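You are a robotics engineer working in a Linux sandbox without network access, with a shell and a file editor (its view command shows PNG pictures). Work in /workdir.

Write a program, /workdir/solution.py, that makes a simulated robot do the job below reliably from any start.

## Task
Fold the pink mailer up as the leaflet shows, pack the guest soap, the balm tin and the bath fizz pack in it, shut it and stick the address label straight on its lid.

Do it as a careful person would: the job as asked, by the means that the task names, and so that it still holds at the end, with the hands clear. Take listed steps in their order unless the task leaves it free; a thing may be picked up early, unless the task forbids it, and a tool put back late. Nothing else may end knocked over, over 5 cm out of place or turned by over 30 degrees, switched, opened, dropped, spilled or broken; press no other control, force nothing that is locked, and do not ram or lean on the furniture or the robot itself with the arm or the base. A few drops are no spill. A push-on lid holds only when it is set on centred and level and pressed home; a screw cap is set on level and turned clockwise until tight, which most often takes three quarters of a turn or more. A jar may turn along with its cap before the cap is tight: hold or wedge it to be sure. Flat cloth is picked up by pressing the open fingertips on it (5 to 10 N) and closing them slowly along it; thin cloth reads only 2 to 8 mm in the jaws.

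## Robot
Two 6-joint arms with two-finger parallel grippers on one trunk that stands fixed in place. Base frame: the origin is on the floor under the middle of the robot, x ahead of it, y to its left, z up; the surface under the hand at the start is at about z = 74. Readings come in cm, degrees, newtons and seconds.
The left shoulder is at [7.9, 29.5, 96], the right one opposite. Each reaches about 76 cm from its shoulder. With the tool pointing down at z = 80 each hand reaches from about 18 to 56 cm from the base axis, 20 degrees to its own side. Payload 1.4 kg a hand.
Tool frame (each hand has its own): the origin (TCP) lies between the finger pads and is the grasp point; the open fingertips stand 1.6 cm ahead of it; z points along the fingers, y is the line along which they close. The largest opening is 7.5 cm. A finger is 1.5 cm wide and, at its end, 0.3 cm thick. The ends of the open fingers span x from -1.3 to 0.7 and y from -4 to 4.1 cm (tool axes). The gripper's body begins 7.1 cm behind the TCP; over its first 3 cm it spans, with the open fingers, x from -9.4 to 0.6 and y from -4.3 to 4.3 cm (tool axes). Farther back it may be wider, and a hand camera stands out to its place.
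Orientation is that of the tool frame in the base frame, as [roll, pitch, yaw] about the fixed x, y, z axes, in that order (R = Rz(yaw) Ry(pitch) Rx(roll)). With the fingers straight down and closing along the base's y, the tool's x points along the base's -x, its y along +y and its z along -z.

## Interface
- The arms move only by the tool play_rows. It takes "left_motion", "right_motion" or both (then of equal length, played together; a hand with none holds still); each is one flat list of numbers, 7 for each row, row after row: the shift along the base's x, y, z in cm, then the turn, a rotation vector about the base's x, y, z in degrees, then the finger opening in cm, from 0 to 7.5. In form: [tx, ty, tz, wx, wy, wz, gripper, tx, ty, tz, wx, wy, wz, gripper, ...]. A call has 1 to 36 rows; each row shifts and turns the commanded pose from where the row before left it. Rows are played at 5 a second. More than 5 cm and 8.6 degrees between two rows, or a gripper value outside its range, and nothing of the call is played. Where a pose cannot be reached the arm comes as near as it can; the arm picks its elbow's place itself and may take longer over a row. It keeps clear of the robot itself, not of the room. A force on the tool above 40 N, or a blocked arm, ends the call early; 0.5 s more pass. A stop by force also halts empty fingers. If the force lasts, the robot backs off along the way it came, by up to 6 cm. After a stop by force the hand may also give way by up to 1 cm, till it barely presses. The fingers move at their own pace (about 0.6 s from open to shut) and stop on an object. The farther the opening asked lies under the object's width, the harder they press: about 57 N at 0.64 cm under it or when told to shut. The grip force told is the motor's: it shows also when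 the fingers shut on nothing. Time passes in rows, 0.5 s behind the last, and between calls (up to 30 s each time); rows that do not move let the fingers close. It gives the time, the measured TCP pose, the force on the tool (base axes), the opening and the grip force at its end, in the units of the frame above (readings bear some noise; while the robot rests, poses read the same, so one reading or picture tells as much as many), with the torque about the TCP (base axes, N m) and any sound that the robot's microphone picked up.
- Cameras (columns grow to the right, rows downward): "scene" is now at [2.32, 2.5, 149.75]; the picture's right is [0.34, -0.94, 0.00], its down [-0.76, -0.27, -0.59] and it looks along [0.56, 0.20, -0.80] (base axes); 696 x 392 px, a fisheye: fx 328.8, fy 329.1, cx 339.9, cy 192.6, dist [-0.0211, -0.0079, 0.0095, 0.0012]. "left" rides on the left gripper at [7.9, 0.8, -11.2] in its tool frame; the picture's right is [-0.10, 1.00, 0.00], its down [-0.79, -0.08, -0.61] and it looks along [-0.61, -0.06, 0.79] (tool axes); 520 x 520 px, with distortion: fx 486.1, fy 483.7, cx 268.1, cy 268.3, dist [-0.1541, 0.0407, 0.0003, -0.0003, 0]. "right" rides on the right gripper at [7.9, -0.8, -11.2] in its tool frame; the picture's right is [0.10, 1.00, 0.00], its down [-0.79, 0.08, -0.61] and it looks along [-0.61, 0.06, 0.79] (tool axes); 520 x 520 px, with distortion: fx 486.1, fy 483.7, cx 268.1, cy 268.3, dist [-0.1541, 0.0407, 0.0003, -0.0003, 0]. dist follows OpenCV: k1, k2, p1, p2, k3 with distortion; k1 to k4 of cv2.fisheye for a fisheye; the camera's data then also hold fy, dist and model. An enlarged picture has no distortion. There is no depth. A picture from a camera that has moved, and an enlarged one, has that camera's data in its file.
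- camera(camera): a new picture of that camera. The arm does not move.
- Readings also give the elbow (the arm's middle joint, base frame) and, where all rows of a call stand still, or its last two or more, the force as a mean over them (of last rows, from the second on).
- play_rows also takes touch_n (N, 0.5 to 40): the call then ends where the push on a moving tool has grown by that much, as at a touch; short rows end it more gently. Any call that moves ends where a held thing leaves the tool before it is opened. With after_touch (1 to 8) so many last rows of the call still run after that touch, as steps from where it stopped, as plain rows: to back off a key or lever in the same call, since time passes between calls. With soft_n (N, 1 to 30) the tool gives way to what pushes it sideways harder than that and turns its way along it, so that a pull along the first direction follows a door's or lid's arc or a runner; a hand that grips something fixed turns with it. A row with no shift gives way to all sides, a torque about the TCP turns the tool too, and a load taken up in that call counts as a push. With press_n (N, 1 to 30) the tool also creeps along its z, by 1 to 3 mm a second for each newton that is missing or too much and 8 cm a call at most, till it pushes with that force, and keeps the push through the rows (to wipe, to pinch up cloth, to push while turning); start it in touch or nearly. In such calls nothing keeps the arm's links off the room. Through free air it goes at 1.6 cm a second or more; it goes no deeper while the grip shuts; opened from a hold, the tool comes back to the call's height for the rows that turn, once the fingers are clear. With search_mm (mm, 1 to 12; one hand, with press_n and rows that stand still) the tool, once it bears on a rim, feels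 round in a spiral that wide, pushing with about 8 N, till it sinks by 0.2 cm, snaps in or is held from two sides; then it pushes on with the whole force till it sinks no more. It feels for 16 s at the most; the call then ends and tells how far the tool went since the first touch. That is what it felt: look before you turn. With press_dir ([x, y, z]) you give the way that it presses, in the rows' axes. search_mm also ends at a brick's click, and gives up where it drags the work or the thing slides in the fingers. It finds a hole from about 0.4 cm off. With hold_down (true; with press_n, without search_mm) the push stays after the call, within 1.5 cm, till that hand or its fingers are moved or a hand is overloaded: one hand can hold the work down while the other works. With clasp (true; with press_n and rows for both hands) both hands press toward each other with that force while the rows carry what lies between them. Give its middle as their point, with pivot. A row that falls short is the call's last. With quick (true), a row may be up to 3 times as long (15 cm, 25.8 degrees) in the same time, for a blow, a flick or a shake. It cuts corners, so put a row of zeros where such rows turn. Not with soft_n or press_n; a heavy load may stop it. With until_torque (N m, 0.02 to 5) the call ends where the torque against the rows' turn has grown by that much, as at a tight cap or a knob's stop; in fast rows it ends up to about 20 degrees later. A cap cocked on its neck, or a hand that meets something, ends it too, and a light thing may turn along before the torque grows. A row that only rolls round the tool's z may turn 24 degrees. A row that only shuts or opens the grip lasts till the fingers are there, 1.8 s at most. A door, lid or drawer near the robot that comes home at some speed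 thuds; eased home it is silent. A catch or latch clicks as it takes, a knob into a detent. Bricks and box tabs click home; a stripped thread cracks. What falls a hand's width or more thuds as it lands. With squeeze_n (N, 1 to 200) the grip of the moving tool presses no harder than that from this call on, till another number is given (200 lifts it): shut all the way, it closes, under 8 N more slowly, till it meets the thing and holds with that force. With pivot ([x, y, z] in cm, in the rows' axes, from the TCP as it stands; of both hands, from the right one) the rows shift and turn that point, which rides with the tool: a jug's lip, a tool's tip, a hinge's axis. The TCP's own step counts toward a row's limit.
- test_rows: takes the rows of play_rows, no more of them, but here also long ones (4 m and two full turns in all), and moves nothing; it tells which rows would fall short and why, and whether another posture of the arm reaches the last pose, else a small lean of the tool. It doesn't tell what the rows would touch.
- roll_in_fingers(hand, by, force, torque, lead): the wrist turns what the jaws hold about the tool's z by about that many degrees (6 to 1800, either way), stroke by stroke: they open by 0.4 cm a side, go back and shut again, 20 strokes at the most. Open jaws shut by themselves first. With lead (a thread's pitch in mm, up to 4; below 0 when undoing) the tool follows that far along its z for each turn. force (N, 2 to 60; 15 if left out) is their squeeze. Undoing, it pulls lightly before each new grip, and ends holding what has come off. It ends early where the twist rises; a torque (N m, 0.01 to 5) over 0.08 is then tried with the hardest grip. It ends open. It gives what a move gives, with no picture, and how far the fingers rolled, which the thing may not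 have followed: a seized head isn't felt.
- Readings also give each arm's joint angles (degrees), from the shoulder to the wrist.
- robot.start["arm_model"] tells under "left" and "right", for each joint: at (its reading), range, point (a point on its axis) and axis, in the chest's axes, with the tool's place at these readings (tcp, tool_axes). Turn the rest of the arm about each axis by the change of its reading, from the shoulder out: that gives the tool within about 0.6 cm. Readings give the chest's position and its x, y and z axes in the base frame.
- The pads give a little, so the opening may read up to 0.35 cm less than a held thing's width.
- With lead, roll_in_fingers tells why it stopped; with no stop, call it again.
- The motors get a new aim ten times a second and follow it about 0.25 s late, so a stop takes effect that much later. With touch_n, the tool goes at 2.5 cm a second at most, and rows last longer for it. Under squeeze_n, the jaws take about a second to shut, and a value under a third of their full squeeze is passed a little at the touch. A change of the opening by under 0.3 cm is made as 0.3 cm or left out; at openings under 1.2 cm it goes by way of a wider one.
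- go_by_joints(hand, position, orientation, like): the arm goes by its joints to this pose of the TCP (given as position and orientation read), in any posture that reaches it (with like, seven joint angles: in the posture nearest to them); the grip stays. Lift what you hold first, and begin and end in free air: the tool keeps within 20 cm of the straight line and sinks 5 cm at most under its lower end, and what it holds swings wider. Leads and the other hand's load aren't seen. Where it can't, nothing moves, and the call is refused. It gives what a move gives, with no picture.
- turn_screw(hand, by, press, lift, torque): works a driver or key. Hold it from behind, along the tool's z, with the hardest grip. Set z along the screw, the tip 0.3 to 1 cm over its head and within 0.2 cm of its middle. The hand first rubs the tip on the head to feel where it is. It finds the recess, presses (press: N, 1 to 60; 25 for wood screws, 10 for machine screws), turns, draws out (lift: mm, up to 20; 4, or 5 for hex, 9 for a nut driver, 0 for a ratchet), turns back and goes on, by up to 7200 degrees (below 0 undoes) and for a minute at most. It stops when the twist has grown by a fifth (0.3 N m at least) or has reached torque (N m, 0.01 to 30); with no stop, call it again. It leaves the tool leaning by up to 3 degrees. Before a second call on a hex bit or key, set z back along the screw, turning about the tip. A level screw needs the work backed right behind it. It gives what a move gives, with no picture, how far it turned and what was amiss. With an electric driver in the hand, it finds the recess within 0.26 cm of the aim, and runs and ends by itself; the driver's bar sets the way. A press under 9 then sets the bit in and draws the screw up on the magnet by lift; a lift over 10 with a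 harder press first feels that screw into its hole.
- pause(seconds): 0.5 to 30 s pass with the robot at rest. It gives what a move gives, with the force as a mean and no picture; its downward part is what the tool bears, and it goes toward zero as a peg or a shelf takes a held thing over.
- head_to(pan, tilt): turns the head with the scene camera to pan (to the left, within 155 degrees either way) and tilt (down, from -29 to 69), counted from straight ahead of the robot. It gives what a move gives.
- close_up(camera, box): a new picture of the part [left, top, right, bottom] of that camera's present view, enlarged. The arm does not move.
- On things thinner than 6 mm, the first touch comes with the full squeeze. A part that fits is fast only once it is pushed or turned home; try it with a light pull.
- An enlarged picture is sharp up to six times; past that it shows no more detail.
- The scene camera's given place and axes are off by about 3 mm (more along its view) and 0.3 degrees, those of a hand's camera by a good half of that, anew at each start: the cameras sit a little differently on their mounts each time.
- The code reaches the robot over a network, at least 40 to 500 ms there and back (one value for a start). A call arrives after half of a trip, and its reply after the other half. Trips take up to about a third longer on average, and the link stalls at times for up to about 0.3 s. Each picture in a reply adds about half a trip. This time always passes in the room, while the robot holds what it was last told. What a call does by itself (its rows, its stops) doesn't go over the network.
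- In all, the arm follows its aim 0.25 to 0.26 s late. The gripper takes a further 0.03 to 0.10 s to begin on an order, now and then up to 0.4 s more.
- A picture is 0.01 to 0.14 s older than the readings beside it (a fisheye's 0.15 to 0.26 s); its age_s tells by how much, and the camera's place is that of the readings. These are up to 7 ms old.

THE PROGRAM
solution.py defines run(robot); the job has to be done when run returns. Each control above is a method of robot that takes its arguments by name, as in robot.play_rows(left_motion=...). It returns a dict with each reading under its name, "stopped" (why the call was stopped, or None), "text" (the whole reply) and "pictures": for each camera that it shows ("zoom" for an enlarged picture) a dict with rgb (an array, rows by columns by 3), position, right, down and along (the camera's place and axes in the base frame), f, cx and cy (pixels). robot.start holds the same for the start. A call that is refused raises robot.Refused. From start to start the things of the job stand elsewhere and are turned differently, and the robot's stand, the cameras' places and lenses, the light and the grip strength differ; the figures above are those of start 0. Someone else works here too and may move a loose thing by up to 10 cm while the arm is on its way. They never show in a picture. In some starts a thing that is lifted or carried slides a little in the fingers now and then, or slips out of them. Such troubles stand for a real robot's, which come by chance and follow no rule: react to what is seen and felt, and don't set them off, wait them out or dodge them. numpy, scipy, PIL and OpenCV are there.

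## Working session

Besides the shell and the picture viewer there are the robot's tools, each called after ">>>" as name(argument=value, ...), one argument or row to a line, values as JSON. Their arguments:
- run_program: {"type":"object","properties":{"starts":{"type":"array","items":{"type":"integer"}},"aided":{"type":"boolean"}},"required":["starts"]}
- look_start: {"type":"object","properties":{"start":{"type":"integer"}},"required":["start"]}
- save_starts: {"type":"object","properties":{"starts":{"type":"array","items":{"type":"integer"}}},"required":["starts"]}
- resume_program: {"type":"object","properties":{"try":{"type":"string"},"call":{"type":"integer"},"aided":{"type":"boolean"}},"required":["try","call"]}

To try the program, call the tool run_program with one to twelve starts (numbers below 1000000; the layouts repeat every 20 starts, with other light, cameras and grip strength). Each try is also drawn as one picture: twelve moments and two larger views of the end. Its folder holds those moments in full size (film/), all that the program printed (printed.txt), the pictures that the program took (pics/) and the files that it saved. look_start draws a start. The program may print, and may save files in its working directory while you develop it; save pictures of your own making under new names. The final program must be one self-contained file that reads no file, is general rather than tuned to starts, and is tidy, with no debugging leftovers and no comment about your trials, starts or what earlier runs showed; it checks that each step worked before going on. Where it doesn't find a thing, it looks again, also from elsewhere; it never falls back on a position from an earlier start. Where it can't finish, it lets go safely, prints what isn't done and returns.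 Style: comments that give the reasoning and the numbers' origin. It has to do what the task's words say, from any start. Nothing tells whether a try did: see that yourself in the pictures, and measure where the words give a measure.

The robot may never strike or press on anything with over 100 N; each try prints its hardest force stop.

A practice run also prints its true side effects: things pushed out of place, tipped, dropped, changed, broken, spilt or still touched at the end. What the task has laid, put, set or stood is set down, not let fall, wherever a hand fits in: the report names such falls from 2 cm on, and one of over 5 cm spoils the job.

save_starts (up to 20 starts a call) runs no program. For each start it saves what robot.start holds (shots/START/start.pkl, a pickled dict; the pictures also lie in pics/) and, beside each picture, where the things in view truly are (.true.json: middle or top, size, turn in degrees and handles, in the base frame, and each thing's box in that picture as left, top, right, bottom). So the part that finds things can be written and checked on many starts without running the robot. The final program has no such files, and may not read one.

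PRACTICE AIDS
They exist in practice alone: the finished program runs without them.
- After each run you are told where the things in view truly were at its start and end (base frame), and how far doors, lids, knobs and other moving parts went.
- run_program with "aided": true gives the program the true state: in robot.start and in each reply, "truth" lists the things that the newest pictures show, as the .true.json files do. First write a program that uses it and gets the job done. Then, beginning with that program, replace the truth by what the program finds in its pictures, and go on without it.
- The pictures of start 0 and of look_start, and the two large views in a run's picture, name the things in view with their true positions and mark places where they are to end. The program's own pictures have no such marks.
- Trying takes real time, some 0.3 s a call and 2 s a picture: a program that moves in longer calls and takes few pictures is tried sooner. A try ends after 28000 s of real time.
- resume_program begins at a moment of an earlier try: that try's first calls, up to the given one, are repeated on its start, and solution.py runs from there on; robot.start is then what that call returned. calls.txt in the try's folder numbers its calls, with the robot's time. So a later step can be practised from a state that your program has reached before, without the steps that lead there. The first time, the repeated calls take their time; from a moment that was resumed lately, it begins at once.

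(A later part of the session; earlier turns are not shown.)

```bash
cd /workdir && cat dev/e_job.py
```

```text
PAD = np.array([-0.5, 0, 0.3])
CREASE = 1.35
BERTHS = {"guest soap": (2.6, -2.2, 0.9, 44), "bath fizz pack": (0.5, 3.6, 0.7, 34), TIN: (-1.7, -2.2, 0, 28)}
LABEL_SPOT = pose(p=(0, -1.9, 5.4))


def cosd(deg):
    return np.cos(np.radians(deg))


def sind(deg):
    return np.sin(np.radians(deg))


def jaws(camera, lean=0, roll=0):
    """Tool axes: from fingers straight down with the camera toward that heading, the hand leans to the camera's side
    (the pads keep their planes) and rolls to the left of it (one fingertip rises over the other)."""
    return rot(Z, camera) @ rot(X, -roll) @ rot(Y, lean) @ np.diag([1., -1, -1])


def fingertip(R, toward, width):
    """The lowest corner of the fingertip that lies toward a direction, on its pad."""
    return np.array([-np.clip(4 * R[2, 0], -0.6, 0.6), np.sign(R[:, 1] @ toward) * width / 2, 1.6])


def side_panels(hand):
    return hand + " outer", hand + " top", hand + " inner"


def raised(T, by):
    return pose(p=by * Z) @ T


def label_grip(side, turn):
    """The tool's place on the flat label, turned from its length, with the camera to one side."""
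    return tool((-3, 0, 0), rot(Z, turn) @ np.c_[side * Y, side * Z, X])


def pitched(grip, pitch):
    """The same grip with the label's end bent up."""
    return about((-3, 0, 0), Y, pitch) @ grip


class Steps(Watch):
    def expect(self, condition, complaint):
        if not condition:
            raise Failed(complaint)

    def at(self, p, R, point=TIP):
        return self.box @ tool(p, R, point)

    def land(self, hand, T, width, push):
        """Set the fingertips down at T. The last 6 mm are made by the push alone, so that it comes out right wherever they touch."""
        rise = jacobian(hand, ik(hand, T)[0], TIP + push.force[3:])[2]
        hover = Push(0.006 / (rise @ np.radians(rise / STIFFNESS)) * Z, TIP + push.force[3:])
        self.approach(hand, (raised(T, 7), width))
        self.go(hand, BRISK, (raised(T, 0.7), hover), SLOW, T, width, Push(), push)

    def hold(self, hand, u, v, R, force, against=0):
        point, self.holder = fingertip(R, X, 0), hand
        self.land(hand, self.at((u, v, CARD), R, point), 0, Push(self.box[:3, :3] @ (-against, 0, -force), point))

    def grasp(self, hand, what, thinnest, thickest, rest=3, **how):
        self.go(hand, 0, rest=rest, **how)
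        self.expect(thinnest <= self.arm[hand].width <= thickest, f"the {what} is not in the fingers")

    def let_go(self, hand, *path):
        """Take the push off where the hand really is, so that it does not flick the card, and leave."""
        now = self.arm[hand].now
        self.go(hand, (raised(now, 0.3), Push()), BRISK, raised(now, 2), *path)

    def follow(self, hand, path, stride=1.5, limit=5.0):
        """Push along a path of (pose, opening, push). The wrist yields by about 1 cm for each newton, so the hand goes
        by strides from where it has really got to, and adds force while it lags. Gives the index that it has reached."""
        arm = self.arm[hand]
        spots = np.array([apply(T, push.point) for T, _, push in path])
        run = np.r_[0, np.cumsum(np.linalg.norm(np.diff(spots, axis=0), axis=1))]
        reached, aimed, extra, last = 0, 0, 0.0, len(path) - 1
        for _ in range(5 + int(1.6 * run[-1] / stride)):
            T, width, push = path[aimed]
            along = unit(push.force[:3])
            self.go(hand, (T, width, Push(push.force[:3] + extra * along, push.point)), speed=8, rest=0)
            tip = apply(arm.now, push.point)
            reached = np.linalg.norm(spots - tip, axis=1).argmin()
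            lag = (spots[aimed] - tip) @ along
            if aimed == last and (lag < 0.4 or extra > 2):
                return last
            extra = np.clip((extra if lag > 0.2 else min(extra, extra / 2)) + lag, -0.8 * np.linalg.norm(push.force[:3]), limit)
            aimed = max(aimed, min(last, np.searchsorted(run, run[reached] + stride)))
        return reached

    def drag(self, goal, spots, heading):
        """Both hands press on the flat blank and slide it toward goal. It clings to the table as much as to the fingertips,
        so it follows only 60% of their way; after 8 cm they would leave their panels."""
        starts = apply(self.box, [(*spot, CARD) for spot in spots])
        whole = np.linalg.norm(apply(goal @ inv(self.box), starts) - starts, axis=1).max()
        goal, paths = blend(self.box, goal, 1 / np.ceil(whole / 8)), {}
        for hand, start, end in zip(HANDS, starts, apply(goal @ inv(self.box), starts)):
            R, way = jaws(SIDE[hand] * heading, np.interp(start[0], (25, 55), (15, 40))), (end - start) / 0.6
            point = fingertip(R, X, 0)
            self.land(hand, tool(start - 0.2 * way, R, point), 2, Push(-7 * Z, point))
            paths[hand] = [Pace(max(2, np.linalg.norm(way) / 2)), Push(3.3 * unit(way) - 7 * Z, point), tool(start + 0.8 * way, R, point)]
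        self.move(paths, rest=2)
        self.box = goal
        self.move({hand: [(raised(arm.now, 0.3), Push()), BRISK, raised(arm.now, 7)] for hand, arm in self.arm.items()}, rest=0)
        self.park(*HANDS)
        self.look()

    def pull_free(self, edge, hand, heading, roll):
        """Something lies on the blank's far end, up to edge. One hand keeps it back while the other draws the blank from under it."""
        other, R = OTHER[hand], jaws(-120 * SIDE[hand], 35)
        point, stop = fingertip(R, X, 0), tool(edge + 2 * Z, aim(heading, 52, roll))
        back = pose(p=self.box[:3, :3] @ (-4, 0, 3)) @ stop
        self.approach(hand, (back, 0))
        self.go(hand, STEADY, stop)
        self.land(other, self.at((1, 0, CARD), R, point), 2, Push(-12 * Z, point))
        self.go(other, Pace(5), Push(self.box[:3, :3] @ (-5.5, 0, -12), point), self.at((-12, 0, CARD), R, point), rest=2)
        self.box = self.box @ pose(p=-7 * X)
        self.let_go(other, raised(self.arm[other].now, 7))
        self.go(hand, STEADY, back, rest=0)
        self.park(*HANDS)
        self.look()

    def flick(self, hand, spot, out, R, turns):
        """Crease a flat flap: a fingertip on the table is drawn against the cut edge and takes it up by friction.
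        turns gives the angles to reach; its last panel bears the spot."""
        point, panel = fingertip(R, out, 4.2), list(turns)[-1]

        def step(share):
            F = panel_poses({name: share * angle for name, angle in turns.items()})[panel]
            return self.at(apply(F, (*spot, -CARD / 2) - 0.2 * out), R, point), Push((self.box @ F)[:3, :3] @ (share * Z - 5 * out), point)

        T, push = step(0)
        wide = fingertip(R, out, 6.6)
        self.land(hand, self.at((*spot, 0) + out, R, wide), 6.6, Push(-4.5 * Z, wide))
        self.go(hand, (T, 4.2, Push(push.force[:3] - 4.5 * Z, point)), 4.2, rest=0)
        self.go(hand, Pace(4), push, *map(step, np.linspace(0.12, 1, 8)), rest=2)
        self.go(hand, STEADY, (raised(step(0.85)[0], 1.5), Push()), rest=0)

    def sweep(self, hand, hinge, out, span, attitude, start, end):
        """Fold a raised flap right over: the outer finger's pad raises it by its edge, then the fingertip presses it down.
        For each angle of the flap, attitude gives the tool's axes, the opening and how far the fingertip reaches past the edge."""
        def spoke(angle):
            return out * cosd(angle) + Z * sind(angle)

        def step(angle):
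            R, width, overlap = attitude(angle)
            point, length, slope = fingertip(R, out, width), 5.35, 90 - np.degrees(np.arcsin(abs(R[2, 1])))
            square = max(angle, min(80, slope + 10))
            tip = length * spoke(angle) - overlap * spoke(max(angle, slope)) + CARD * angle / 180 * Z
            lever = np.interp(angle, (slope - 10, slope + 10), (length, 3.75)) * cosd(square - angle)
            return self.at(hinge + tip, R, point), width, Push(self.box[:3, :3] @ spoke(square + 90) * CREASE * span / lever, point)

        self.follow(hand, [step(angle) for angle in np.arange(start, end + 1, 2.0)])

    def fold_back_ear(self, hand):
        s, other, ear = SIDE[hand], OTHER[hand], hand + " back ear"
        R = jaws(180, 4, -8 * s)
        point = fingertip(R, s * Y, 2.6)
        self.hold(other, 2.8, -7 * s, jaws(-90 * s, 36), 20)
        if self.angles[ear] < 20:
            self.flick(hand, (8, s * 13.8), s * Y, R, {ear: 70})
        self.go(hand, TRAVEL, (self.at((8, s * 14.7, 7.3), R, point), 2.6), STEADY, self.at((8, s * 14.7, 0.8), R, point), rest=0)
        self.sweep(hand, (8.0, s * 8.48, 0), s * Y, 4.85, lambda angle: (R, 2.6, np.interp(angle, (20, 45, 90), (1.3, 2.2, 1.6))), 22, 170)
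        self.let_go(hand, raised(self.arm[hand].goal, 8))
        self.angles[ear] = 92
        self.let_go(other, self.at((1.5, -9 * s, 9), jaws(-100 * s, 25)))
        self.park(*HANDS)
        self.look(ear)

    def stroke(self, hand, place, stay=False):
        """The hand takes its upright back ear and turns the back wall up with it, as far as the hand can lean."""
        start, wall, ear, arm = self.box, self.angles["back"], hand + " back ear", self.arm[hand]

        def ear_pose(box, angle):
            return box @ panel_poses({"back": angle, ear: 90})[ear]

        def grasp(lean):
            return self.at(apply(ear_pose(np.eye(4), wall), (min(8.7, 7.4 + wall / 25), 12.4 * SIDE[hand], 0)), jaws(180, lean), PAD)

        def carried(angle, height, share=1):
            short = pose(p=21 * min(0, cosd(36) - cosd(angle)) * X) @ place
            return raised(ear_pose(blend(start, short, min(1, share)), angle) @ grip, height)

        lean = max(-12, wall - 48) if stay else -12
        while ik(hand, grasp(lean))[1] < 5 and lean < 15:
            lean += 2
        self.approach(hand, (raised(grasp(lean + 12), 4.5), 3.5))
        self.go(hand, STEADY, raised(grasp(lean + 8), 2), grasp(lean), rest=2)
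        self.grasp(hand, ear, 0.1, 0.6)
        grip = inv(ear_pose(start, wall)) @ arm.now
        top = min(wall + 50 - lean, 86)
        self.go(hand, STEADY, *(carried(angle, 1.0, (angle - wall) / 40) for angle in np.linspace(wall + 5, top, 6)))
        if stay:
            self.box, self.angles["back"], self.holder = place, 87, hand
            self.go(hand, STEADY, raised(ear_pose(place, 90) @ grip, 0.5), (ear_pose(place, 93) @ grip, Push(-12 * Z, PAD)), (ear_pose(place, 87) @ grip, Push(-8 * Z, PAD)))
        else:
            self.angles["back"] = rest = 0.54 * top - 9
            self.go(hand, STEADY, *(carried(angle, 0.5) for angle in np.linspace(top, rest, 4)))
            self.box = arm.goal @ inv(ear_pose(pose(p=0.5 * Z), rest) @ grip)
            self.go(hand, 3.5, raised(arm.goal, 3))
        self.look("back")

    def lower_back(self, hand):
        """Ease the back wall to its rest before its ear is let go: if it springs back, the lid's swing tips the mailer over."""
        held = inv(self.box) @ self.arm[hand].now
        way = (self.box @ pose(p=-turn / 15 * X) @ about((5.65, 0, 0), Y, turn) @ held for turn in range(9, 46, 9))
        self.go(hand, (self.box @ held, Push()), STEADY, *(T for T in way if ik(hand, T)[1] > 2))
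        self.box = self.box @ pose(p=-3 * X)
        self.angles["back"] = 42

    def fold_front(self, hand):
        s, other = SIDE[hand], OTHER[hand]
        leaning, hinge = jaws(-120 * s, 40, 15 * s), np.array([-5.65, 3.7 * s, 0])

        def attitude(angle):
            lean, roll, width, overlap = (np.interp(angle, (20, 50, 95, 135), marks) for marks in
                                          ((14, 14, 24, 34), (29, 29, 22, 22), (5, 5, 3.5, 2), (1.3, 2.2, 2.2, 1.6)))
            return jaws(87 * s, lean, roll * s), width, overlap

        def on_lid(change):
            lid = panel_poses({"back": self.angles["back"] + change})["lid"]
            return self.at(apply(lid, (14.5, -2 * s, CARD / 2)), leaning, fingertip(leaning, X, 0))

        def under(u, z):
            R, width, _ = attitude(0)
            return self.at((u, hinge[1], z), R, fingertip(R, -X, width)), width

        way = self.at((-11, 15 * s, 9), jaws(90 * s, 25, 8 * s)), under(-11.5, 6), STEADY, under(-11.5, 3)
        if self.angles["front"] < 18:
            self.approach(other, (raised(on_lid(20), 5), 0))
            self.go(other, BRISK, on_lid(10), SLOW, on_lid(-13))
            self.go(hand, TRAVEL, *way, under(-9.4, 0.8))
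            self.go(other, SLOW, on_lid(5), rest=0)
            self.hold(other, 2.2, -0.3 * s, leaning, 24, 2.5)
        else:
            self.hold(other, 2.2, -0.3 * s, leaning, 24, 2.5)
            self.go(hand, TRAVEL, *way, under(-11.5, 1.2))
        self.sweep(hand, hinge, -X, 17.2, attitude, max(22, self.angles["front"] - 15), 140)
        arm = self.arm[hand]
        for rest in (2, 2, 4, 18):
            self.go(hand, (arm.now, Push(self.box[:3, :3] @ (9, 0, -17), TIP + arm.push[3:])), rest=rest)
        self.let_go(hand, raised(self.arm[hand].goal, 7))
        self.angles.update({"front": 85, "left front ear": -14, "right front ear": -14})
        self.park(hand)
        self.let_go(other, raised(self.arm[other].now, 9))
        self.park(other)
        self.look("front", "left front ear", "right front ear", "back")

    def fold_front_ear(self, hand):
        s, other = SIDE[hand], OTHER[hand]
        hinge, first, last = np.array([-5.65, s * 8.48, 1.8]), pose(jaws(110 * s, 32, -8 * s)), pose(jaws(100 * s, 45, -6 * s))

        def step(angle):
            spoke, across = np.array([sind(angle), s * cosd(angle), 0]), np.array([cosd(angle), -s * sind(angle), 0])
            R, radius = blend(first, last, np.clip(angle / 160, 0, 1))[:3, :3], np.interp(angle, (40, 110), (4.1, 3.4))
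            force = np.interp(angle, (-25, 10), (0.1, 1)) * CREASE * 4.85 / radius
            return self.at(hinge + radius * spoke - 0.7 * across, R), 0, Push(self.box[:3, :3] @ across * force)

        self.hold(other, -3.6, -4.3 * s, jaws(-100 * s, 30, -2 * s), 22)
        ahead = self.at((-11.3, 12.4 * s, 1.8), first[:3, :3])
        self.go(hand, TRAVEL, (raised(ahead, 6), 0), STEADY, ahead, rest=0)
        self.follow(hand, [step(angle) for angle in np.arange(-25, 177, 3.0)], stride=2.5, limit=2)
        self.angles.update({hand + " front ear": 92, "front": 76})
        self.go(hand, (step(165)[0], Push()), *(step(angle)[0] for angle in (140, 110, 70)), BRISK, raised(step(70)[0], 7))
        self.let_go(other, raised(self.arm[other].now, 9))
        self.park(*HANDS)
        self.look("front", hand + " front ear")

    def stand_front(self, hand):
        s, other = SIDE[hand], OTHER[hand]
        R = jaws(100 * s, 38)
        self.hold(other, -1, -3.5 * s, jaws(-100 * s, 32), 22)
        self.go(hand, TRAVEL, (self.at((-9.5, 6 * s, 9), R), 0), BRISK, self.at((-9.5, 4 * s, 4), R), STEADY,
                (self.at((-6, 4 * s, 4), R), Push(5 * self.box[:3, 0])), rest=4)
        self.go(hand, (self.at((-8.5, 4 * s, 4.3), R), Push()), BRISK, self.at((-8.5, 8 * s, 10), R), rest=0)
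        self.angles["front"] = 87
< truncated lines 280-297 >
...stride(self, hand, out, z, roll, width, inward=0, up=0):
        """The hand astride its side wall: the inner fingertip's place, the outward roll, the opening and the push."""
        s = SIDE[hand]
        R = jaws(180, 35, -s * roll)
        point = fingertip(R, -s * Y, width)
        return self.at((-0.3, s * out, z), R, point), width, Push(self.box[:3, :3] @ (0, -s * inward, up), point)

    def roll_over(self, hand):
        s, other, step = SIDE[hand], OTHER[hand], partial(self.astride, hand)
        holder = self.arm[other]
        held, before, flat = holder.goal, holder.now, self.angles[hand + " outer"] < 25
        self.angles.update(zip(side_panels(hand), (49, 51, 61)))
        if flat:
            self.go(hand, TRAVEL, step(21.5, 8, 15, 0), BRISK, step(22, 2.5, 25, 0))
            self.go(other, self.box @ about((0, -9 * s, 0), X, 8 * s) @ inv(self.box) @ held)
            self.go(hand, step(20.5, 1.7, 28, 0), step(18.3, 1.7, 28, 0))
            self.move({other: [held], hand: [step(18, 1.7, 28, 0, 1.5, 0.5)]})
            self.box = pose(p=(holder.now - before)[:3, 3] * (1, 1, 0)) @ self.box
            marks = [(17.6, 1.9, 28, 0, 1, 1.2), (15.5, 4.2, 28, 0, 1.3, 1.1), (12.5, 6.8, 25, 2, 1.4, 0.4), (9.6, 7.8, 22, 4, 2.5, -0.3), (7.2, 8, 20, 5, 3, -1.5),
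                     (5.4, 7.2, 18, 5.2, 2.2, -2.6), (4.7, 5.7, 15, 5, 1.2, -3.2)]
        else:
            self.go(hand, TRAVEL, step(13, 12, 25, 5), BRISK, step(12, 5.8, 35, 5))
            marks = [(11, 5.8, 35, 5, 1, 0), (7.3, 6.4, 35, 5.2, 2, -0.3), (5, 6.1, 29, 5.2, 2.3, -1.3), (4.7, 5.4, 20, 5, 1.2, -3.2)]
        marks = np.array(marks + [(4.7, 4, 12, 4.5, 0.3, -3.5), (5.4, 2.6, 7, 3.7, -0.3, -3.5), (6.2, 1.8, 1, 2.9, -0.8, -3.3)])
        self.follow(hand, [step(*(a + t * (b - a))) for a, b in zip(marks, marks[1:]) for t in np.linspace(0.125, 1, 8)], stride=2.5, limit=2)
        self.expect(apply(self.arm[hand].now, TIP)[2] < self.table + 3.5, "the inner wall has not gone down")

    def seat_tabs(self, hand):
        """The slots have only 1 mm of play, so the pads drag the tabs down while the jaws sweep them over it. Then a fingertip presses them home."""
        s, arm, step, clicks = SIDE[hand], self.arm[hand], partial(self.astride, hand), self.clicks
        self.go(hand, step(7, 1.8, 0, 2), SLOW, step(8.5, 1.9, 0, 0), rest=6, squeeze_n=12)
        self.go(hand, SLOW, step(8.5, 1.6, 0, 0, 0, -9), step(8.5, 1, 0, 0, 0, -18), rest=2)
        self.grasp(hand, "side wall", 0.5, 1.3, squeeze_n=200, rest=6)
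        middle, R = apply(inv(self.box) @ arm.now, TIP)[1], jaws(180, 16)
        self.leave(hand, 2.5, 6)
        self.angles.update(zip(side_panels(hand), (90, 80, 100)))
        point = fingertip(R, X, 0)
        ridge = self.at((-3.9, middle - 0.3 * s, 5.6), R, point)
        if self.clicks < clicks + 2:
            self.go(hand, BRISK, (raised(ridge, 1.8), 0), 0, 0, SLOW, raised(ridge, 0.7), rest=2)
            aside = self.box[:3, 1] * ((arm.goal - arm.now)[:3, 3] @ self.box[:3, 1])
            for force in (8, 16, 24, 31):
                if self.clicks < clicks + 2:
                    self.go(hand, SLOW, (arm.now if force > 8 else pose(p=0.7 * aside) @ ridge, Push(-force * Z, point)), rest=2)
            self.let_go(hand)
        self.park(hand)
        self.expect(self.clicks > clicks, "the tabs did not click")

    def roll_side(self, hand):
        self.expect(self.rolled or self.angles["front"] > 79, "the front wall leans out")
        if self.angles[hand + " outer"] < 72:
            self.roll_over(hand)
        else:
            self.go(hand, TRAVEL, self.astride(hand, 6.5, 8, 0, 4), STEADY, self.astride(hand, 6.5, 1.8, 0, 4), rest=0)
        self.seat_tabs(hand)
        self.rolled += (hand,)
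        self.look()

    def shift(self, hand, place):
        """The hand that holds a wall sets the box elsewhere."""
        arm = self.arm[hand]
        if apart(self.box, place) > 1.5:
            T = place @ inv(self.box) @ arm.goal
            self.go(hand, (raised(arm.goal, 0.5), Push()), BRISK, raised(T, 0.5), STEADY, T, Push(-12 * Z, PAD))
            self.box = place
            self.look()

    def gift_grip(self, name, place, turn=0, roll=0, lean=0):
        _, _, ahead, usual = BERTHS[name]
        R = jaws(180, usual + lean, roll)
        return place @ pose(rot(Z, turn)) @ tool((-ahead, 0, 0.55 + 3 * sind(abs(roll))), R, fingertip(R, X, 0))

    def take_gift(self, name, attitude):
        arm, width = self.arm["left"], GIFTS[name][1]
        T = self.gift_grip(name, self.places[name], *attitude)
        self.go("left", TRAVEL, (raised(T, 7), OPEN), BRISK, raised(T, 3.5), rest=2)
        gift = self.confirm("left", name, self.places[name])
        T = self.gift_grip(name, gift, *attitude)
        self.things.pop(name)
        self.go("left", STEADY, raised(T, 2.7), rest=2)
        drift = T[:3, 1] * ((arm.now - arm.goal)[:3, 3] @ T[:3, 1])
        self.go("left", SLOW, pose(p=-0.7 * drift) @ T, rest=2)
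        self.expect(arm.now[2, 3] < T[2, 3] + 1.1, f"a finger came down on the {name}")
        self.grasp("left", name, width - 0.6, width + 0.4, squeeze_n=12)
        self.taken, self.in_hand = T, inv(arm.now) @ gift
        self.in_hand[1, 3] = (inv(T) @ gift)[1, 3]
        arm.carried = [apply(self.in_hand, BODIES[name])]
        self.go("left", STEADY, raised(T, 2), BRISK, raised(T, 4), rest=0)

    def lay_gift(self, name):
        arm, width = self.arm["left"], GIFTS[name][1] + 0.5

        def berth():
            return self.box @ pose(p=(*BERTHS[name][:2], CARD))

        for _ in range(3):
            self.go("left", CARRY, raised(self.gift_grip(name, berth()), 7))
            if self.look() < 1:
                break
        self.expect(arm.width > 1, f"the {name} has slipped out of the fingers")
        foot = apply(inv(arm.now), self.confirm("left", name, arm.now @ self.in_hand)[:3, 3])
        T = tool(berth()[:3, 3], self.gift_grip(name, berth())[:3, :3], foot)
        snug = pose(p=1.5 * self.box[:3, 0]) @ T
        self.go("left", STEADY, raised(T, 6), raised(T, 0.8), SLOW, raised(snug, 0.6), (snug, Push(-Z)), rest=2)
        self.expect(arm.now[2, 3] < T[2, 3] + 1, f"the {name} has landed on something")
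        arm.carried, self.places[name] = (), berth()
        self.go("left", (arm.now, Push()), width, width, STEADY, raised(arm.now, 3), BRISK, raised(arm.now, 8), squeeze_n=200)

    def on_flap(self, spot, out, upright, force):
        """Gives the function that sets a finger on a flap of the upright lid, whose hinge is at spot."""
        axis = np.cross(out, -X)

        def step(finger, angle, turn, width, share, radius, bend=0, veer=0):
            point = fingertip(upright, finger, width)
            tip = apply(panel_poses(self.angles)["lid"], spot) - bend * X + radius * rot(axis, angle) @ out
            return self.at(tip, rot(axis, turn) @ upright, point), width, Push(share * self.box[:3, :3] @ rot(axis, veer) @ force, point)

        return step

    def twist(self, hand, step, start, share):
        """A push on a flap would bend the lid instead, so its crease is begun by a twist; then the outer finger pushes it past square."""
        turn = min(78, start + 10)
        self.approach(hand, step(X, start - 12, min(78, start + 24), 4, 0, 7.5))
        self.go(hand, STEADY, step(X, start - 35, turn, 4, 0, 3.4), step(X, start, turn, 0, 0, 2.8), 0, 0,
                *(step(X, angle, angle, 0, share, 2.8) for angle in np.linspace(min(78, start + 15), 78, 4)), step(X, 80, 78, 3, 0.8, 3), 3, rest=0)
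        self.follow(hand, [step(X, angle, 78, 3, 1, 3) for angle in range(90, 111, 4)], limit=2.5)
        self.go(hand, 3, rest=10)

    def fold_wing(self, hand):
        s, wing = SIDE[hand], hand + " wing"
        step = self.on_flap((17.2, s * 7.7, 0), s * Y, jaws(s * 90, 58), (0.5, -3.1 * s, 0))

        def poke(angle):
            turn, width, share, radius, bend = (np.interp(angle, (60, 80, 100, 120, 160), marks) for marks in (
                (6, 0, 0, 0, 0), (5.5, 5.4, 4.8, 3.6, 2), (0.35, 0.75, 0.8, 1, 1), (3.4, 3.4, 3.1, 2.9, 2.9), (0, 0.4, 0.4, -0.2, 0)))
            return step(-X, angle, turn, width, share, radius, bend, min(0, angle - 99))

        if self.angles[wing] < 45:
            self.twist(hand, step, self.angles[wing], 0)
            self.go(hand, step(X, 70, 70, 3, 0, 3), step(X, 50, 60, 3, 0, 7), BRISK, step(-X, 40, 20, 6, 0, 7))
            self.angles[wing] = 60
            self.look(wing)
        else:
            self.go(hand, TRAVEL, step(-X, 40, 20, 6, 0, 7), rest=0)
        self.go(hand, step(-X, 48, 12, 6, 0, 3.4))
        self.follow(hand, [poke(angle) for angle in range(65, 143, 3)], stride=1.5, limit=2)
        self.angles[wing] = 143
        self.go(hand, SLOW, step(-X, 147, 0, 2.83, 0, 4.9), rest=20)
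        self.go(hand, step(-X, 125, 0, OPEN, 0, 7.3), OPEN, BRISK, step(-X, 55, 0, OPEN, 0, 7.3))
        self.angles[wing] = 86
        self.look(wing)

    def on_ridge(self, lid, lean, width, force=0, depth=2, behind=0):
        """The left hand astride the lid's end, its far finger on the lid and its near one on the tuck."""
        upright = jaws(90, 48)
        point = fingertip(upright, X, width)
        spot = apply(panel_poses({"back": 90, "lid": lid})["lid"], (21.96 - depth, 1.5, -CARD / 2 - behind))
        return self.at(spot, rot(-Y, lean) @ upright, point), width, Push(-force * Z, point)

    def fold_tuck(self):
        step, right = self.on_flap((21.96, -3.8, 0), Z, jaws(-90, 48), (1.3, 0, -4)), self.arm["right"]
        self.twist("right", step, self.angles["tuck"], 1.2)
        self.angles["tuck"] = 115
        self.look("lid", "tuck")
        self.expect(self.angles["lid"] < 25 and apply(right.now, TIP + right.push[3:])[2] < self.table + 16.2, "the tuck has not bent")
        lid = self.angles["lid"]
        self.go("left", TRAVEL, self.on_ridge(lid, 0, 4.6, 0, -4, 1.2), STEADY, self.on_ridge(lid, 0, 4.6, 0, 1, 1.2),
                SLOW, self.on_ridge(lid, 0, 3.8, 1, 2, 0.4), self.on_ridge(2, 0, 2.9, 1.5))
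        back = pose(p=self.box[:3, :3] @ (-4, -2, 0.8)) @ right.now
        self.go("right", (right.now, Push()), STEADY, back, BRISK, pose(p=-6 * self.box[:3, 1]) @ raised(back, 3), rest=0)
        self.park("right")
        self.angles["tuck"] = 127
        self.look("lid", "tuck")

    def close(self):
        step = self.on_ridge
        self.go("left", SLOW, step(2, 0, 2.9, 1.5), STEADY, *(step(lid, lid, 2.9, 1.8 + lid / 70) for lid in range(10, 61, 10)),
                SLOW, step(66, 61, 3.1, 2.6), step(71, 58, 3.4, 2.6))
        self.angles.update(back=90, lid=90, tuck=89)
        self.go("left", SLOW, step(73, 42, 4.2, 2.6), step(75, 22, 4.6, 3), rest=0)
        self.press_home()

    def press_lid(self):
        self.approach("left", self.on_ridge(45, 22, 4.6))
        self.go("left", STEADY, self.on_ridge(70, 22, 4.6), rest=0)
        self.press_home()

    def press_home(self):
        self.go("left", SLOW, self.on_ridge(90, 15, 4.6, 4), self.on_ridge(90, 15, 4.6, 12), rest=5)
        self.let_go("left", raised(self.arm["left"].now, 12))
        self.check_lid()

    def check_lid(self):
        """From above, a lid that is ajar looks much like a shut one, so the left camera looks from the side. A loose tuck creeps out within 3 s."""
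        self.park("left")
        self.look("lid")
        self.go("left", TRAVEL, (self.at((0, 14, 9), jaws(90, 42)), OPEN), rest=3)
        likeness = Likeness(self.hand_view("left"), self.wood["left"], self.arm["left"].parts[:4])
        self.angles["lid"] = max(range(90, 0, -3), key=lambda lid: likeness.score(self.box, self.angles | {"lid": lid}))
        print('   lid', self.angles["lid"])  #dev
        self.park("left")

    def swivel(self, turn):
        """Turn the shut box to the left. Pushed at the left end of its back wall, it turns about a point 4 cm right of its middle."""
        R, pivot = jaws(95, 30), (0, -4.3, 0)
        behind = self.at((7.5, 7, 3), R)
        self.approach("left", (raised(behind, 6), 0))
        self.go("left", STEADY, behind, *(self.box @ about(pivot, Z, angle) @ tool((5.7, 7, 3), R) for angle in np.linspace(0, turn, 4)))
        self.box = self.box @ about(pivot, Z, turn)
        self.go("left", self.at((7.5, 7, 3), R), BRISK, self.at((7.5, 7, 9), R), rest=0)
        self.park("left")
        self.look()

    def take_label(self, grip, pitch):
        def held(u, z):
            return label @ pose(p=(u, 0, z)) @ pitched(grip, pitch)

        def under(u, z, width):
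            return label @ tool((u, 1, z), R, fingertip(R, -X, width)), width

        label, R = self.places[LABEL], pitched(grip, pitch)[:3, :3]
        if pitch < 60:
            self.go("right", TRAVEL, (held(-1 - 4.5 * cosd(pitch), 4.5 * sind(pitch)), 3.4), rest=2)
            self.go("right", STEADY, held(-2, 0.2), SLOW, held(0, 0.2), rest=2)
            self.go("right", (held(0, 0.3), 1.2), 0, 0, 0, SLOW, held(0, 2), rest=0)
        else:
            self.go("right", TRAVEL, under(-5, 6, 7.4), STEADY, under(-5.3, 0, 7.4), SLOW, under(-4.7, -1.8, 7.4), rest=2)
            self.go("right", SLOW, under(-3.9, -1.1, 7.4), under(-3.3, 0.5, 6), under(-2.5, 0.6, 2), under(-2.3, 0.4, 1.2), 0, 0, 0, rest=0)
        self.go("right", SLOW, held(0.7, 4), held(0.7, 7), BRISK, held(0.7, 10))

    def stick_label(self, grip, pitch):
        arm, R = self.arm["right"], jaws(np.interp(grip[1, 2], (-0.7, 0.1), (50, 100)), 45)
        point, skew, low = fingertip(R, X, 0), np.eye(4), np.interp(-grip[0, 0], (0.35, 0.7), (5, 17))

        def held(rise, z=0):
            return spot @ pose(p=(7.5 - 7.5 * cosd(rise), 0, 7.5 * sind(rise) + z)) @ pitched(inv(skew) @ grip, pitch)

        def press(u):
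            self.land("left", spot @ tool((u, 0, 0), R, point), 2, Push(-7 * Z, point))

        self.look()
        for _ in range(3):
            unhidden, spot = self.box, self.box @ LABEL_SPOT
            self.go("right", CARRY, raised(spot, 12) @ pitched(grip, 14), rest=3)
            if self.look() < 2:
                self.box = unhidden
                break
        expected = arm.now @ inv(grip) @ about((-1.5, 0, 0), Y, 7)
        if (seen := self.seen_at("scene", LABEL, expected)) is not None:
            skew = inv(expected) @ seen
        elif self.seen_at("scene", LABEL, self.places[LABEL]) is not None:
            self.label_held = None
            raise Failed("the label has stayed on its feeder")
        self.go("right", STEADY, held(pitch, 3), SLOW, held(pitch, 1.5), *map(held, np.linspace(pitch, low, 4)))
        self.label_held = None
        press(2.5)
        self.go("right", SLOW, (held(low, 0.3), 1.4), 1.4, pose(p=-3.7 * spot[:3, 0]) @ held(low, 0.3), rest=0)
        self.go("right", BRISK, raised(arm.goal, 3), rest=0)
        self.park("right")
        self.let_go("left")
        press(-2.2)
        self.let_go("left", raised(self.arm["left"].now, 8))
        self.park("left")
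```

```bash
cd /workdir && sed -n 278,300p dev/e_job.py; cat dev/f_plan.py
```

```text
        self.go(hand, (self.at((-8.5, 4 * s, 4.3), R), Push()), BRISK, self.at((-8.5, 8 * s, 10), R), rest=0)
        self.angles["front"] = 87
        self.let_go(other, raised(self.arm[other].now, 9))
        self.park(*HANDS)
        self.look("front")

    def hold_wall(self, hand, u=0, z=2.8, lean=38):
        T = self.at((float(u), SIDE[hand] * 8.48, float(z)), jaws(180, float(lean)), PAD)
        self.approach(hand, (raised(T, 6), 3.4))
        self.go(hand, BRISK, T)
        self.grasp(hand, "side wall", 0.5, 1.3)
        self.holder = hand
        self.go(hand, Push(-12 * Z, PAD))
        self.look()

    def leave(self, hand, width=4, rise=6):
        arm = self.arm[hand]
        self.go(hand, (arm.now, Push()), width, width, BRISK, raised(arm.now, rise), squeeze_n=200)

    def astride(self, hand, out, z, roll, width, inward=0, up=0):
        """The hand astride its side wall: the inner fingertip's place, the outward roll, the opening and the push."""
        s = SIDE[hand]
        R = jaws(180, 35, -s * roll)


def near_hand(place):
    return "left" if place[1, 3] > -1 else "right"


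class Job(Steps):
    def best(self, options, trial):
        """The option, of (cost, option) pairs, with which a trial has reach and room at the least cost."""
        least, chosen = np.inf, None
        for cost, option in sorted(options, key=lambda pair: pair[0]):
            if cost >= least:
                break
            rehearsal = Rehearsal(self, least - cost)
            try:
                trial(rehearsal, option)
                least, chosen = cost + rehearsal.trouble, option
                shown = rehearsal.lacks  #dev
                if cost in (0, .5) and least > cost + .5: print('   nominal', self.stage, round(cost, 1), {k: round(float(v), 1) for k, v in shown.items() if v > 0})  #dev
            except NoRoom:
                pass
        if chosen is None:
            raise Failed("there is no way to reach it")
        if least > .9: print('   best', self.stage, round(least, 1), [(*c[:2, 3].round(1).tolist(), round(yaw_of(c))) if np.shape(c) == (4, 4) else c for c in chosen], {k: round(float(v), 1) for k, v in shown.items() if v > 0})  #dev
        return chosen

    def site(self, x, y, work, hands=(None,)):
        """The place nearest to (x, y), and the hand, that suit work(job, place, hand). The present place is preferred."""
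        def trial(job, option):
            job.park(*HANDS)
            work(job, *option)

        def cost(place):
            far = np.linalg.norm((place[0, 3] - x, (place[1, 3] - y) / 1.5, yaw_of(place) / 2)) / 4
            return far * far / 2 if place is self.box else far + 0.5

        places = [level(x + dx, y + dy, self.table, turn) for dx in range(-8, 7, 2) for dy in range(-12, 13, 2) for turn in (0, -10, 10)]
        return self.best([(cost(place), (place, hand)) for place in places + [self.box] for hand in hands], trial)

    def attempt(self, what, step, *arguments, loose=(), hands=HANDS):
        """Try a step. After a mishap the hands go away and the loose panels are measured anew."""
        try:
            step(*arguments)
        except Failed as why:
            print(f"Mishap while trying to {what}: {why}.")
            self.back_off(hands)
            self.look(*loose)

    def until(self, done, what, *step, tries=4, **how):
        """Repeat a step till it is seen to be done."""
        for _ in range(tries):
            if done():
                return
            self.attempt(what, *step, **how)
        if not done():
            raise Failed("could not " + what)

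    def back_off(self, hands):
        """Put back what is carried and take both hands away, the one that holds the mailer down last."""
        left = self.arm["left"]
        if len(left.carried) and left.width > 1:
            self.go("left", STEADY, raised(left.now, max(0, self.table + 9 - left.now[2, 3])), CARRY, raised(self.taken, 5), SLOW, self.taken)
        left.carried = ()
        for hand in sorted(hands, key=lambda hand: hand == self.holder):
            if apply(self.arm[hand].now, TIP)[2] < self.table + 20:
                if hand == self.holder and self.angles["back"] > 70 > max(self.angles["left outer"], self.angles["right outer"]):
                    self.lower_back(hand)
                self.leave(hand, OPEN if self.arm[hand].width > 0.1 else 0)
            self.park(hand)

    def folded(self, panel, least):
        return lambda: self.angles[panel] > least

    def prepare(self):
        for _ in range(3):
            try:
                if self.calibrate():
                    return self.survey()
            except Failed as why:
                print(f"Mishap while looking around: {why}.")
        raise Failed("could not make out the things on the table")

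    def covered_edges(self):
        """Points on the near edge of the clutter that lie over the flat lid or tuck."""
        edges = [body[:2].mean(0) for name, body in self.things.items() if name.startswith("clutter")]
        return [p for p in edges if within(self.box, pose(p=p), 25.5, 7) or within(self.box, pose(p=p), 19, 11)]

    def uncover(self):
        edge = np.mean(self.covered_edges(), axis=0)
        options = [(abs(heading) / 60, (hand, heading, roll)) for hand in HANDS for heading in (-40, -20, 0, 20, 40) for roll in (-90, -60, 60, 90)]
        self.pull_free(edge, *self.best(options, lambda job, option: job.pull_free(edge, *option)))

    def lay_out(self):
        def work(job, place, hand):
            job.box = place
            for hand in HANDS:
                job.fold_back_ear(hand)
            job.stroke(near_hand(place), place)

        def slide():
            spots = {(0, 14.5): 0, (3, 9): 0.5, (-3, 9): 0.5, (15, 6): 1}
            options = [(spots[a] + spots[b] + abs(heading - 115) / 60, ((a, (b[0], -b[1])), heading)) for a in spots for b in spots for heading in (70, 95, 115, 140)]
            self.drag(place, *self.best(options, lambda job, option: job.drag(place, *option)))

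        place, _ = self.site(32, 0, work)
        self.until(lambda: apart(self.box, place) < 1.8, "lay the mailer out", slide, tries=7)

    def back_ear(self, hand):
        self.lay_out()
        self.fold_back_ear(hand)

    def back_ears(self):
        self.until(lambda: not self.covered_edges(), "pull the mailer free", self.uncover)
        for hand in HANDS:
            self.until(self.folded(hand + " back ear", 78), f"fold the {hand} back ear", self.back_ear, hand, loose=[hand + " back ear"])

    def carry_for(self, work, hands):
        """Carry the mailer by a back ear to where work(job, hand) has room, which also raises the back wall. Gives that hand."""
        def there(job, place, hand):
            job.box, job.angles["back"] = place, 36
            work(job, hand)
            job.stroke(near_hand(place), pose(p=4 * X) @ place, stay=True)

        for _ in range(4):
            place, hand = self.site(38, 0, there, hands)
            if apart(self.box, place) < 1.5 and self.angles["back"] > 29:
                self.park(hand)
                return hand
            self.stroke(near_hand(place), place)
        raise Failed("the back wall does not rise")

    def front_wall(self):
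        def work(job, hand):
            job.fold_front(hand)
            for hand in HANDS:
                job.fold_front_ear(hand)
            job.stand_front("left")

        self.fold_front(self.carry_for(work, ("right", "left")))

    def front_ear(self, hand):
        self.fold_front_ear(self.carry_for(Job.fold_front_ear, (hand,)))

    def upright_front(self):
        def nudge():
            self.stand_front(*self.best([(0, [hand]) for hand in HANDS], lambda job, option: job.stand_front(*option)))

        self.until(self.folded("front", 82), "stand the front wall up", nudge, loose=["front"])

    def front(self):
        self.until(self.folded("front", 81), "raise the front wall", self.front_wall, loose=["back", "front"])
        for hand in ("right", "left"):
            self.until(self.folded(hand + " front ear", 75), f"fold the {hand} front ear", self.front_ear, hand, loose=["front", hand + " front ear"])
        self.angles["front"] = min(self.angles["front"], 80)

    def walls(self):
        for count in (1, 2):
            loose = ["back", "front"] * (count == 1) + [panel for hand in HANDS if hand not in self.rolled for panel in side_panels(hand)]
            self.until(lambda: len(self.rolled) >= count, "roll the side walls", self.side, loose=loose, tries=3)

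    def side(self):
        def roll(job, hand):
            job.until(lambda: hand in job.rolled, f"roll the {hand} wall", job.roll_side, hand, loose=side_panels(hand) + ("front",), hands=[hand], tries=5)

        def work(job, place, holder):
            hand = OTHER[holder]
            if job.rolled:
                job.hold_wall(holder)
            else:
                job.stroke(holder, place, stay=True)
            job.shift(holder, place)
            roll(job, hand)
            if holder not in job.rolled:
                job.hold_wall(hand)
                job.leave(holder)
                roll(job, holder)

        if not self.rolled:
            self.upright_front()
        work(self, *self.site(41, 0, work, self.rolled or [hand for hand in HANDS if self.angles[hand + " outer"] < 25]))

    def set_for_packing(self):
        def work(job, place, hand):
            job.box = place
            for name, size in GIFTS.items():
                job.go("left", size[1], job.gift_grip(name, place @ pose(p=(*BERTHS[name][:2], CARD))))

        self.park(OTHER[self.holder])
        self.shift(self.holder, self.site(42, -4, work)[0])
        self.leave(self.holder)
        self.park(*HANDS)
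        self.look()

    def pack(self, name):
        self.find(name)
        if self.packed(name):
            return
        turns = range(0, 360, 30 if name == TIN else 180)
        gift = self.places[name]
        options = [(abs(roll) / 8 + abs(lean) / 8 + abs(ik("left", self.gift_grip(name, gift, turn))[0][5]) / 200, (turn, roll, lean))
                   for turn in turns for roll in range(-18, 19, 3) for lean in (0, -8, 8, -16)]
        self.take_gift(name, self.best(options, lambda job, attitude: job.take_gift(name, attitude)))
        self.lay_gift(name)
        self.park("left")
        self.look()
        self.find(name)

    def packed(self, name):
        return within(self.box, self.places[name], 4.5, 6)

    def pack_all(self):
        self.attempt("set the box out for packing", self.set_for_packing)
        for name in GIFTS:
            self.until(lambda: self.packed(name), f"pack the {name}", self.pack, name, tries=5)
            self.things.pop(name, None)

    def wing(self, hand):
        holder, grip = OTHER[hand], (-1.5, 4.4, 44)

        def work(job, place, _):
            job.box = place
            job.hold_wall(holder, *grip)
            job.fold_wing(hand)
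            if hand == "right":
                job.park(*HANDS)
                job.shut()
            else:
                job.park("right")
                job.hold_wall("left", *grip)

        self.hold_wall(holder, *grip)
        self.shift(holder, self.site(44, -3, work)[0])
        self.until(self.folded(hand + " wing", 79), f"fold the {hand} wing", self.fold_wing, hand, loose=[hand + " wing"], hands=[hand])
        self.leave(holder)
        self.park(*HANDS)
        self.look()

    def wings(self):
        for hand in HANDS:
            self.until(self.folded(hand + " wing", 79), f"fold the {hand} wing", self.wing, hand, loose=[hand + " wing"], tries=3)

    def shut(self):
        if self.angles["lid"] > 62:
            self.press_lid()
        else:
            self.fold_tuck()
            self.close()

    def lid(self):
        self.until(self.folded("lid", 83), "shut the lid", self.shut, loose=["lid", "tuck"])

    def move_label(self):
        def work(job, option):
            grip, first, second, yaw = option
            job.until(lambda: yaw_of(job.box) > yaw - 6, "turn the box", lambda: job.swivel(yaw - yaw_of(job.box)))
            job.take_label(grip, first)
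            job.label_held = grip, second
            job.stick_label(grip, second)

        if self.label_held:
            return self.stick_label(*self.label_held)
        self.expect(not within(self.box, self.find(LABEL), 9, 12), "the label has come down askew")
        options = [(abs(turn - 20) / 60 + abs(first - 33) / 12 + abs(second - 33) / 12, (label_grip(side, side * turn), first, second, -90))
                   for side in (1, -1) for turn in range(-90, 31, 10) for first in (25, 33, 41, 47) for second in (33, 41, 49)]
        options += [(3, (label_grip(-1, -45), 72, 33, yaw)) for yaw in (30, 20)]
        work(self, self.best(options, work))

    def labelled(self):
        self.look()
        return self.seen_at("scene", LABEL, self.box @ LABEL_SPOT) is not None

    def label(self):
        self.until(self.labelled, "stick the label on", self.move_label, tries=3)
        off = inv(self.box @ LABEL_SPOT) @ self.confirm("scene", LABEL, self.box @ LABEL_SPOT)
        self.expect(abs(yaw_of(off)) < 8 and abs(off[0, 3]) < 1.5, "the label does not sit straight on the lid")


class NoRoom(Exception):
    pass


class Rehearsal(Job):
    """Goes through steps in thought, and sums how many cm of room they lack. It gives up beyond a bound."""

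    def __init__(self, job, bound):
        self.__dict__.update(job.__dict__, arm={hand: copy.copy(arm) for hand, arm in job.arm.items()}, angles=dict(job.angles), things=dict(job.things), places=dict(job.places))
        self.bound, self.lacks, self.trouble = bound, {}, 0

    def lack(self, what, amount):
        if amount > 0: what += ':' + next(f.name for f in __import__('traceback').extract_stack()[::-1][2:] if f.name not in ('go', 'approach', 'follow', 'land', 'let_go')) if DEBUG else ''  #dev
        self.lacks[what] = max(self.lacks.get(what, 0), amount)
        self.trouble = sum(self.lacks.values())
        if self.trouble >= self.bound:
            raise NoRoom

    def rooted(self, body):
        """What rests on the table is continued far down, so that an overlap of flat things is measured sideways."""
        return np.r_[body, body[body[:, 2] < self.table + 1] - 30 * Z]

    def move(self, paths, **options):
        card = list(panel_bodies(self.box, self.angles).values())
        things, mailer, trunk = Fences(map(self.rooted, self.things.values())), Fences(card), Fences(TRUNK)
        for name, gap in zip(self.things, things.gaps(map(self.rooted, card)).min(0)):
            self.lack(name.split()[0], 1 - gap)
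        for hand, path in paths.items():
            arm, other = self.arm[hand], Fences(self.arm[OTHER[hand]].aimed_parts[4:])
            for item in path:
                for goal in item if isinstance(item, tuple) else [item]:
                    if isinstance(goal, Push):
                        arm.push = goal.force
                    elif np.isscalar(goal):
                        arm.grip = arm.width = goal
                    elif not isinstance(goal, Pace):
                        arm.q, margin = ik(hand, goal)
                        self.lack("reach", np.inf if margin < 1 else (5 - margin) / 2)
                parts, aimed = arm_parts(hand, arm.q, arm.grip), arm.aimed_parts
                for name, gap in zip(("trunk", "shoulder", "shoulder"), trunk.gaps(aimed).min(0)):
                    self.lack(name, 2 * (1.8 - gap))
                self.lack("hands", 1.5 - other.gaps(aimed[4:]).min())
                self.lack("mailer", -mailer.gaps(parts[7:]).min())
                self.lack("table", self.table + 0.7 - min(part[:, 2].min() for part in parts[6:]))
                for name, gap in zip(self.things, things.gaps(parts[2:]).min(0)):
                    self.lack(name.split()[0], 1 - gap)
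            arm.q_read = arm.motors(arm.q)

    def expect(self, condition, complaint):
        pass

    def look(self, *loose):
        return 0

    def check_lid(self):
        self.park("left")

    def find(self, name):
        return self.places[name]

    def seen_at(self, camera, name, expected):
        return expected

    def grasp(self, hand, what, thinnest, thickest, **how):
        self.arm[hand].grip = self.arm[hand].width = thinnest
```

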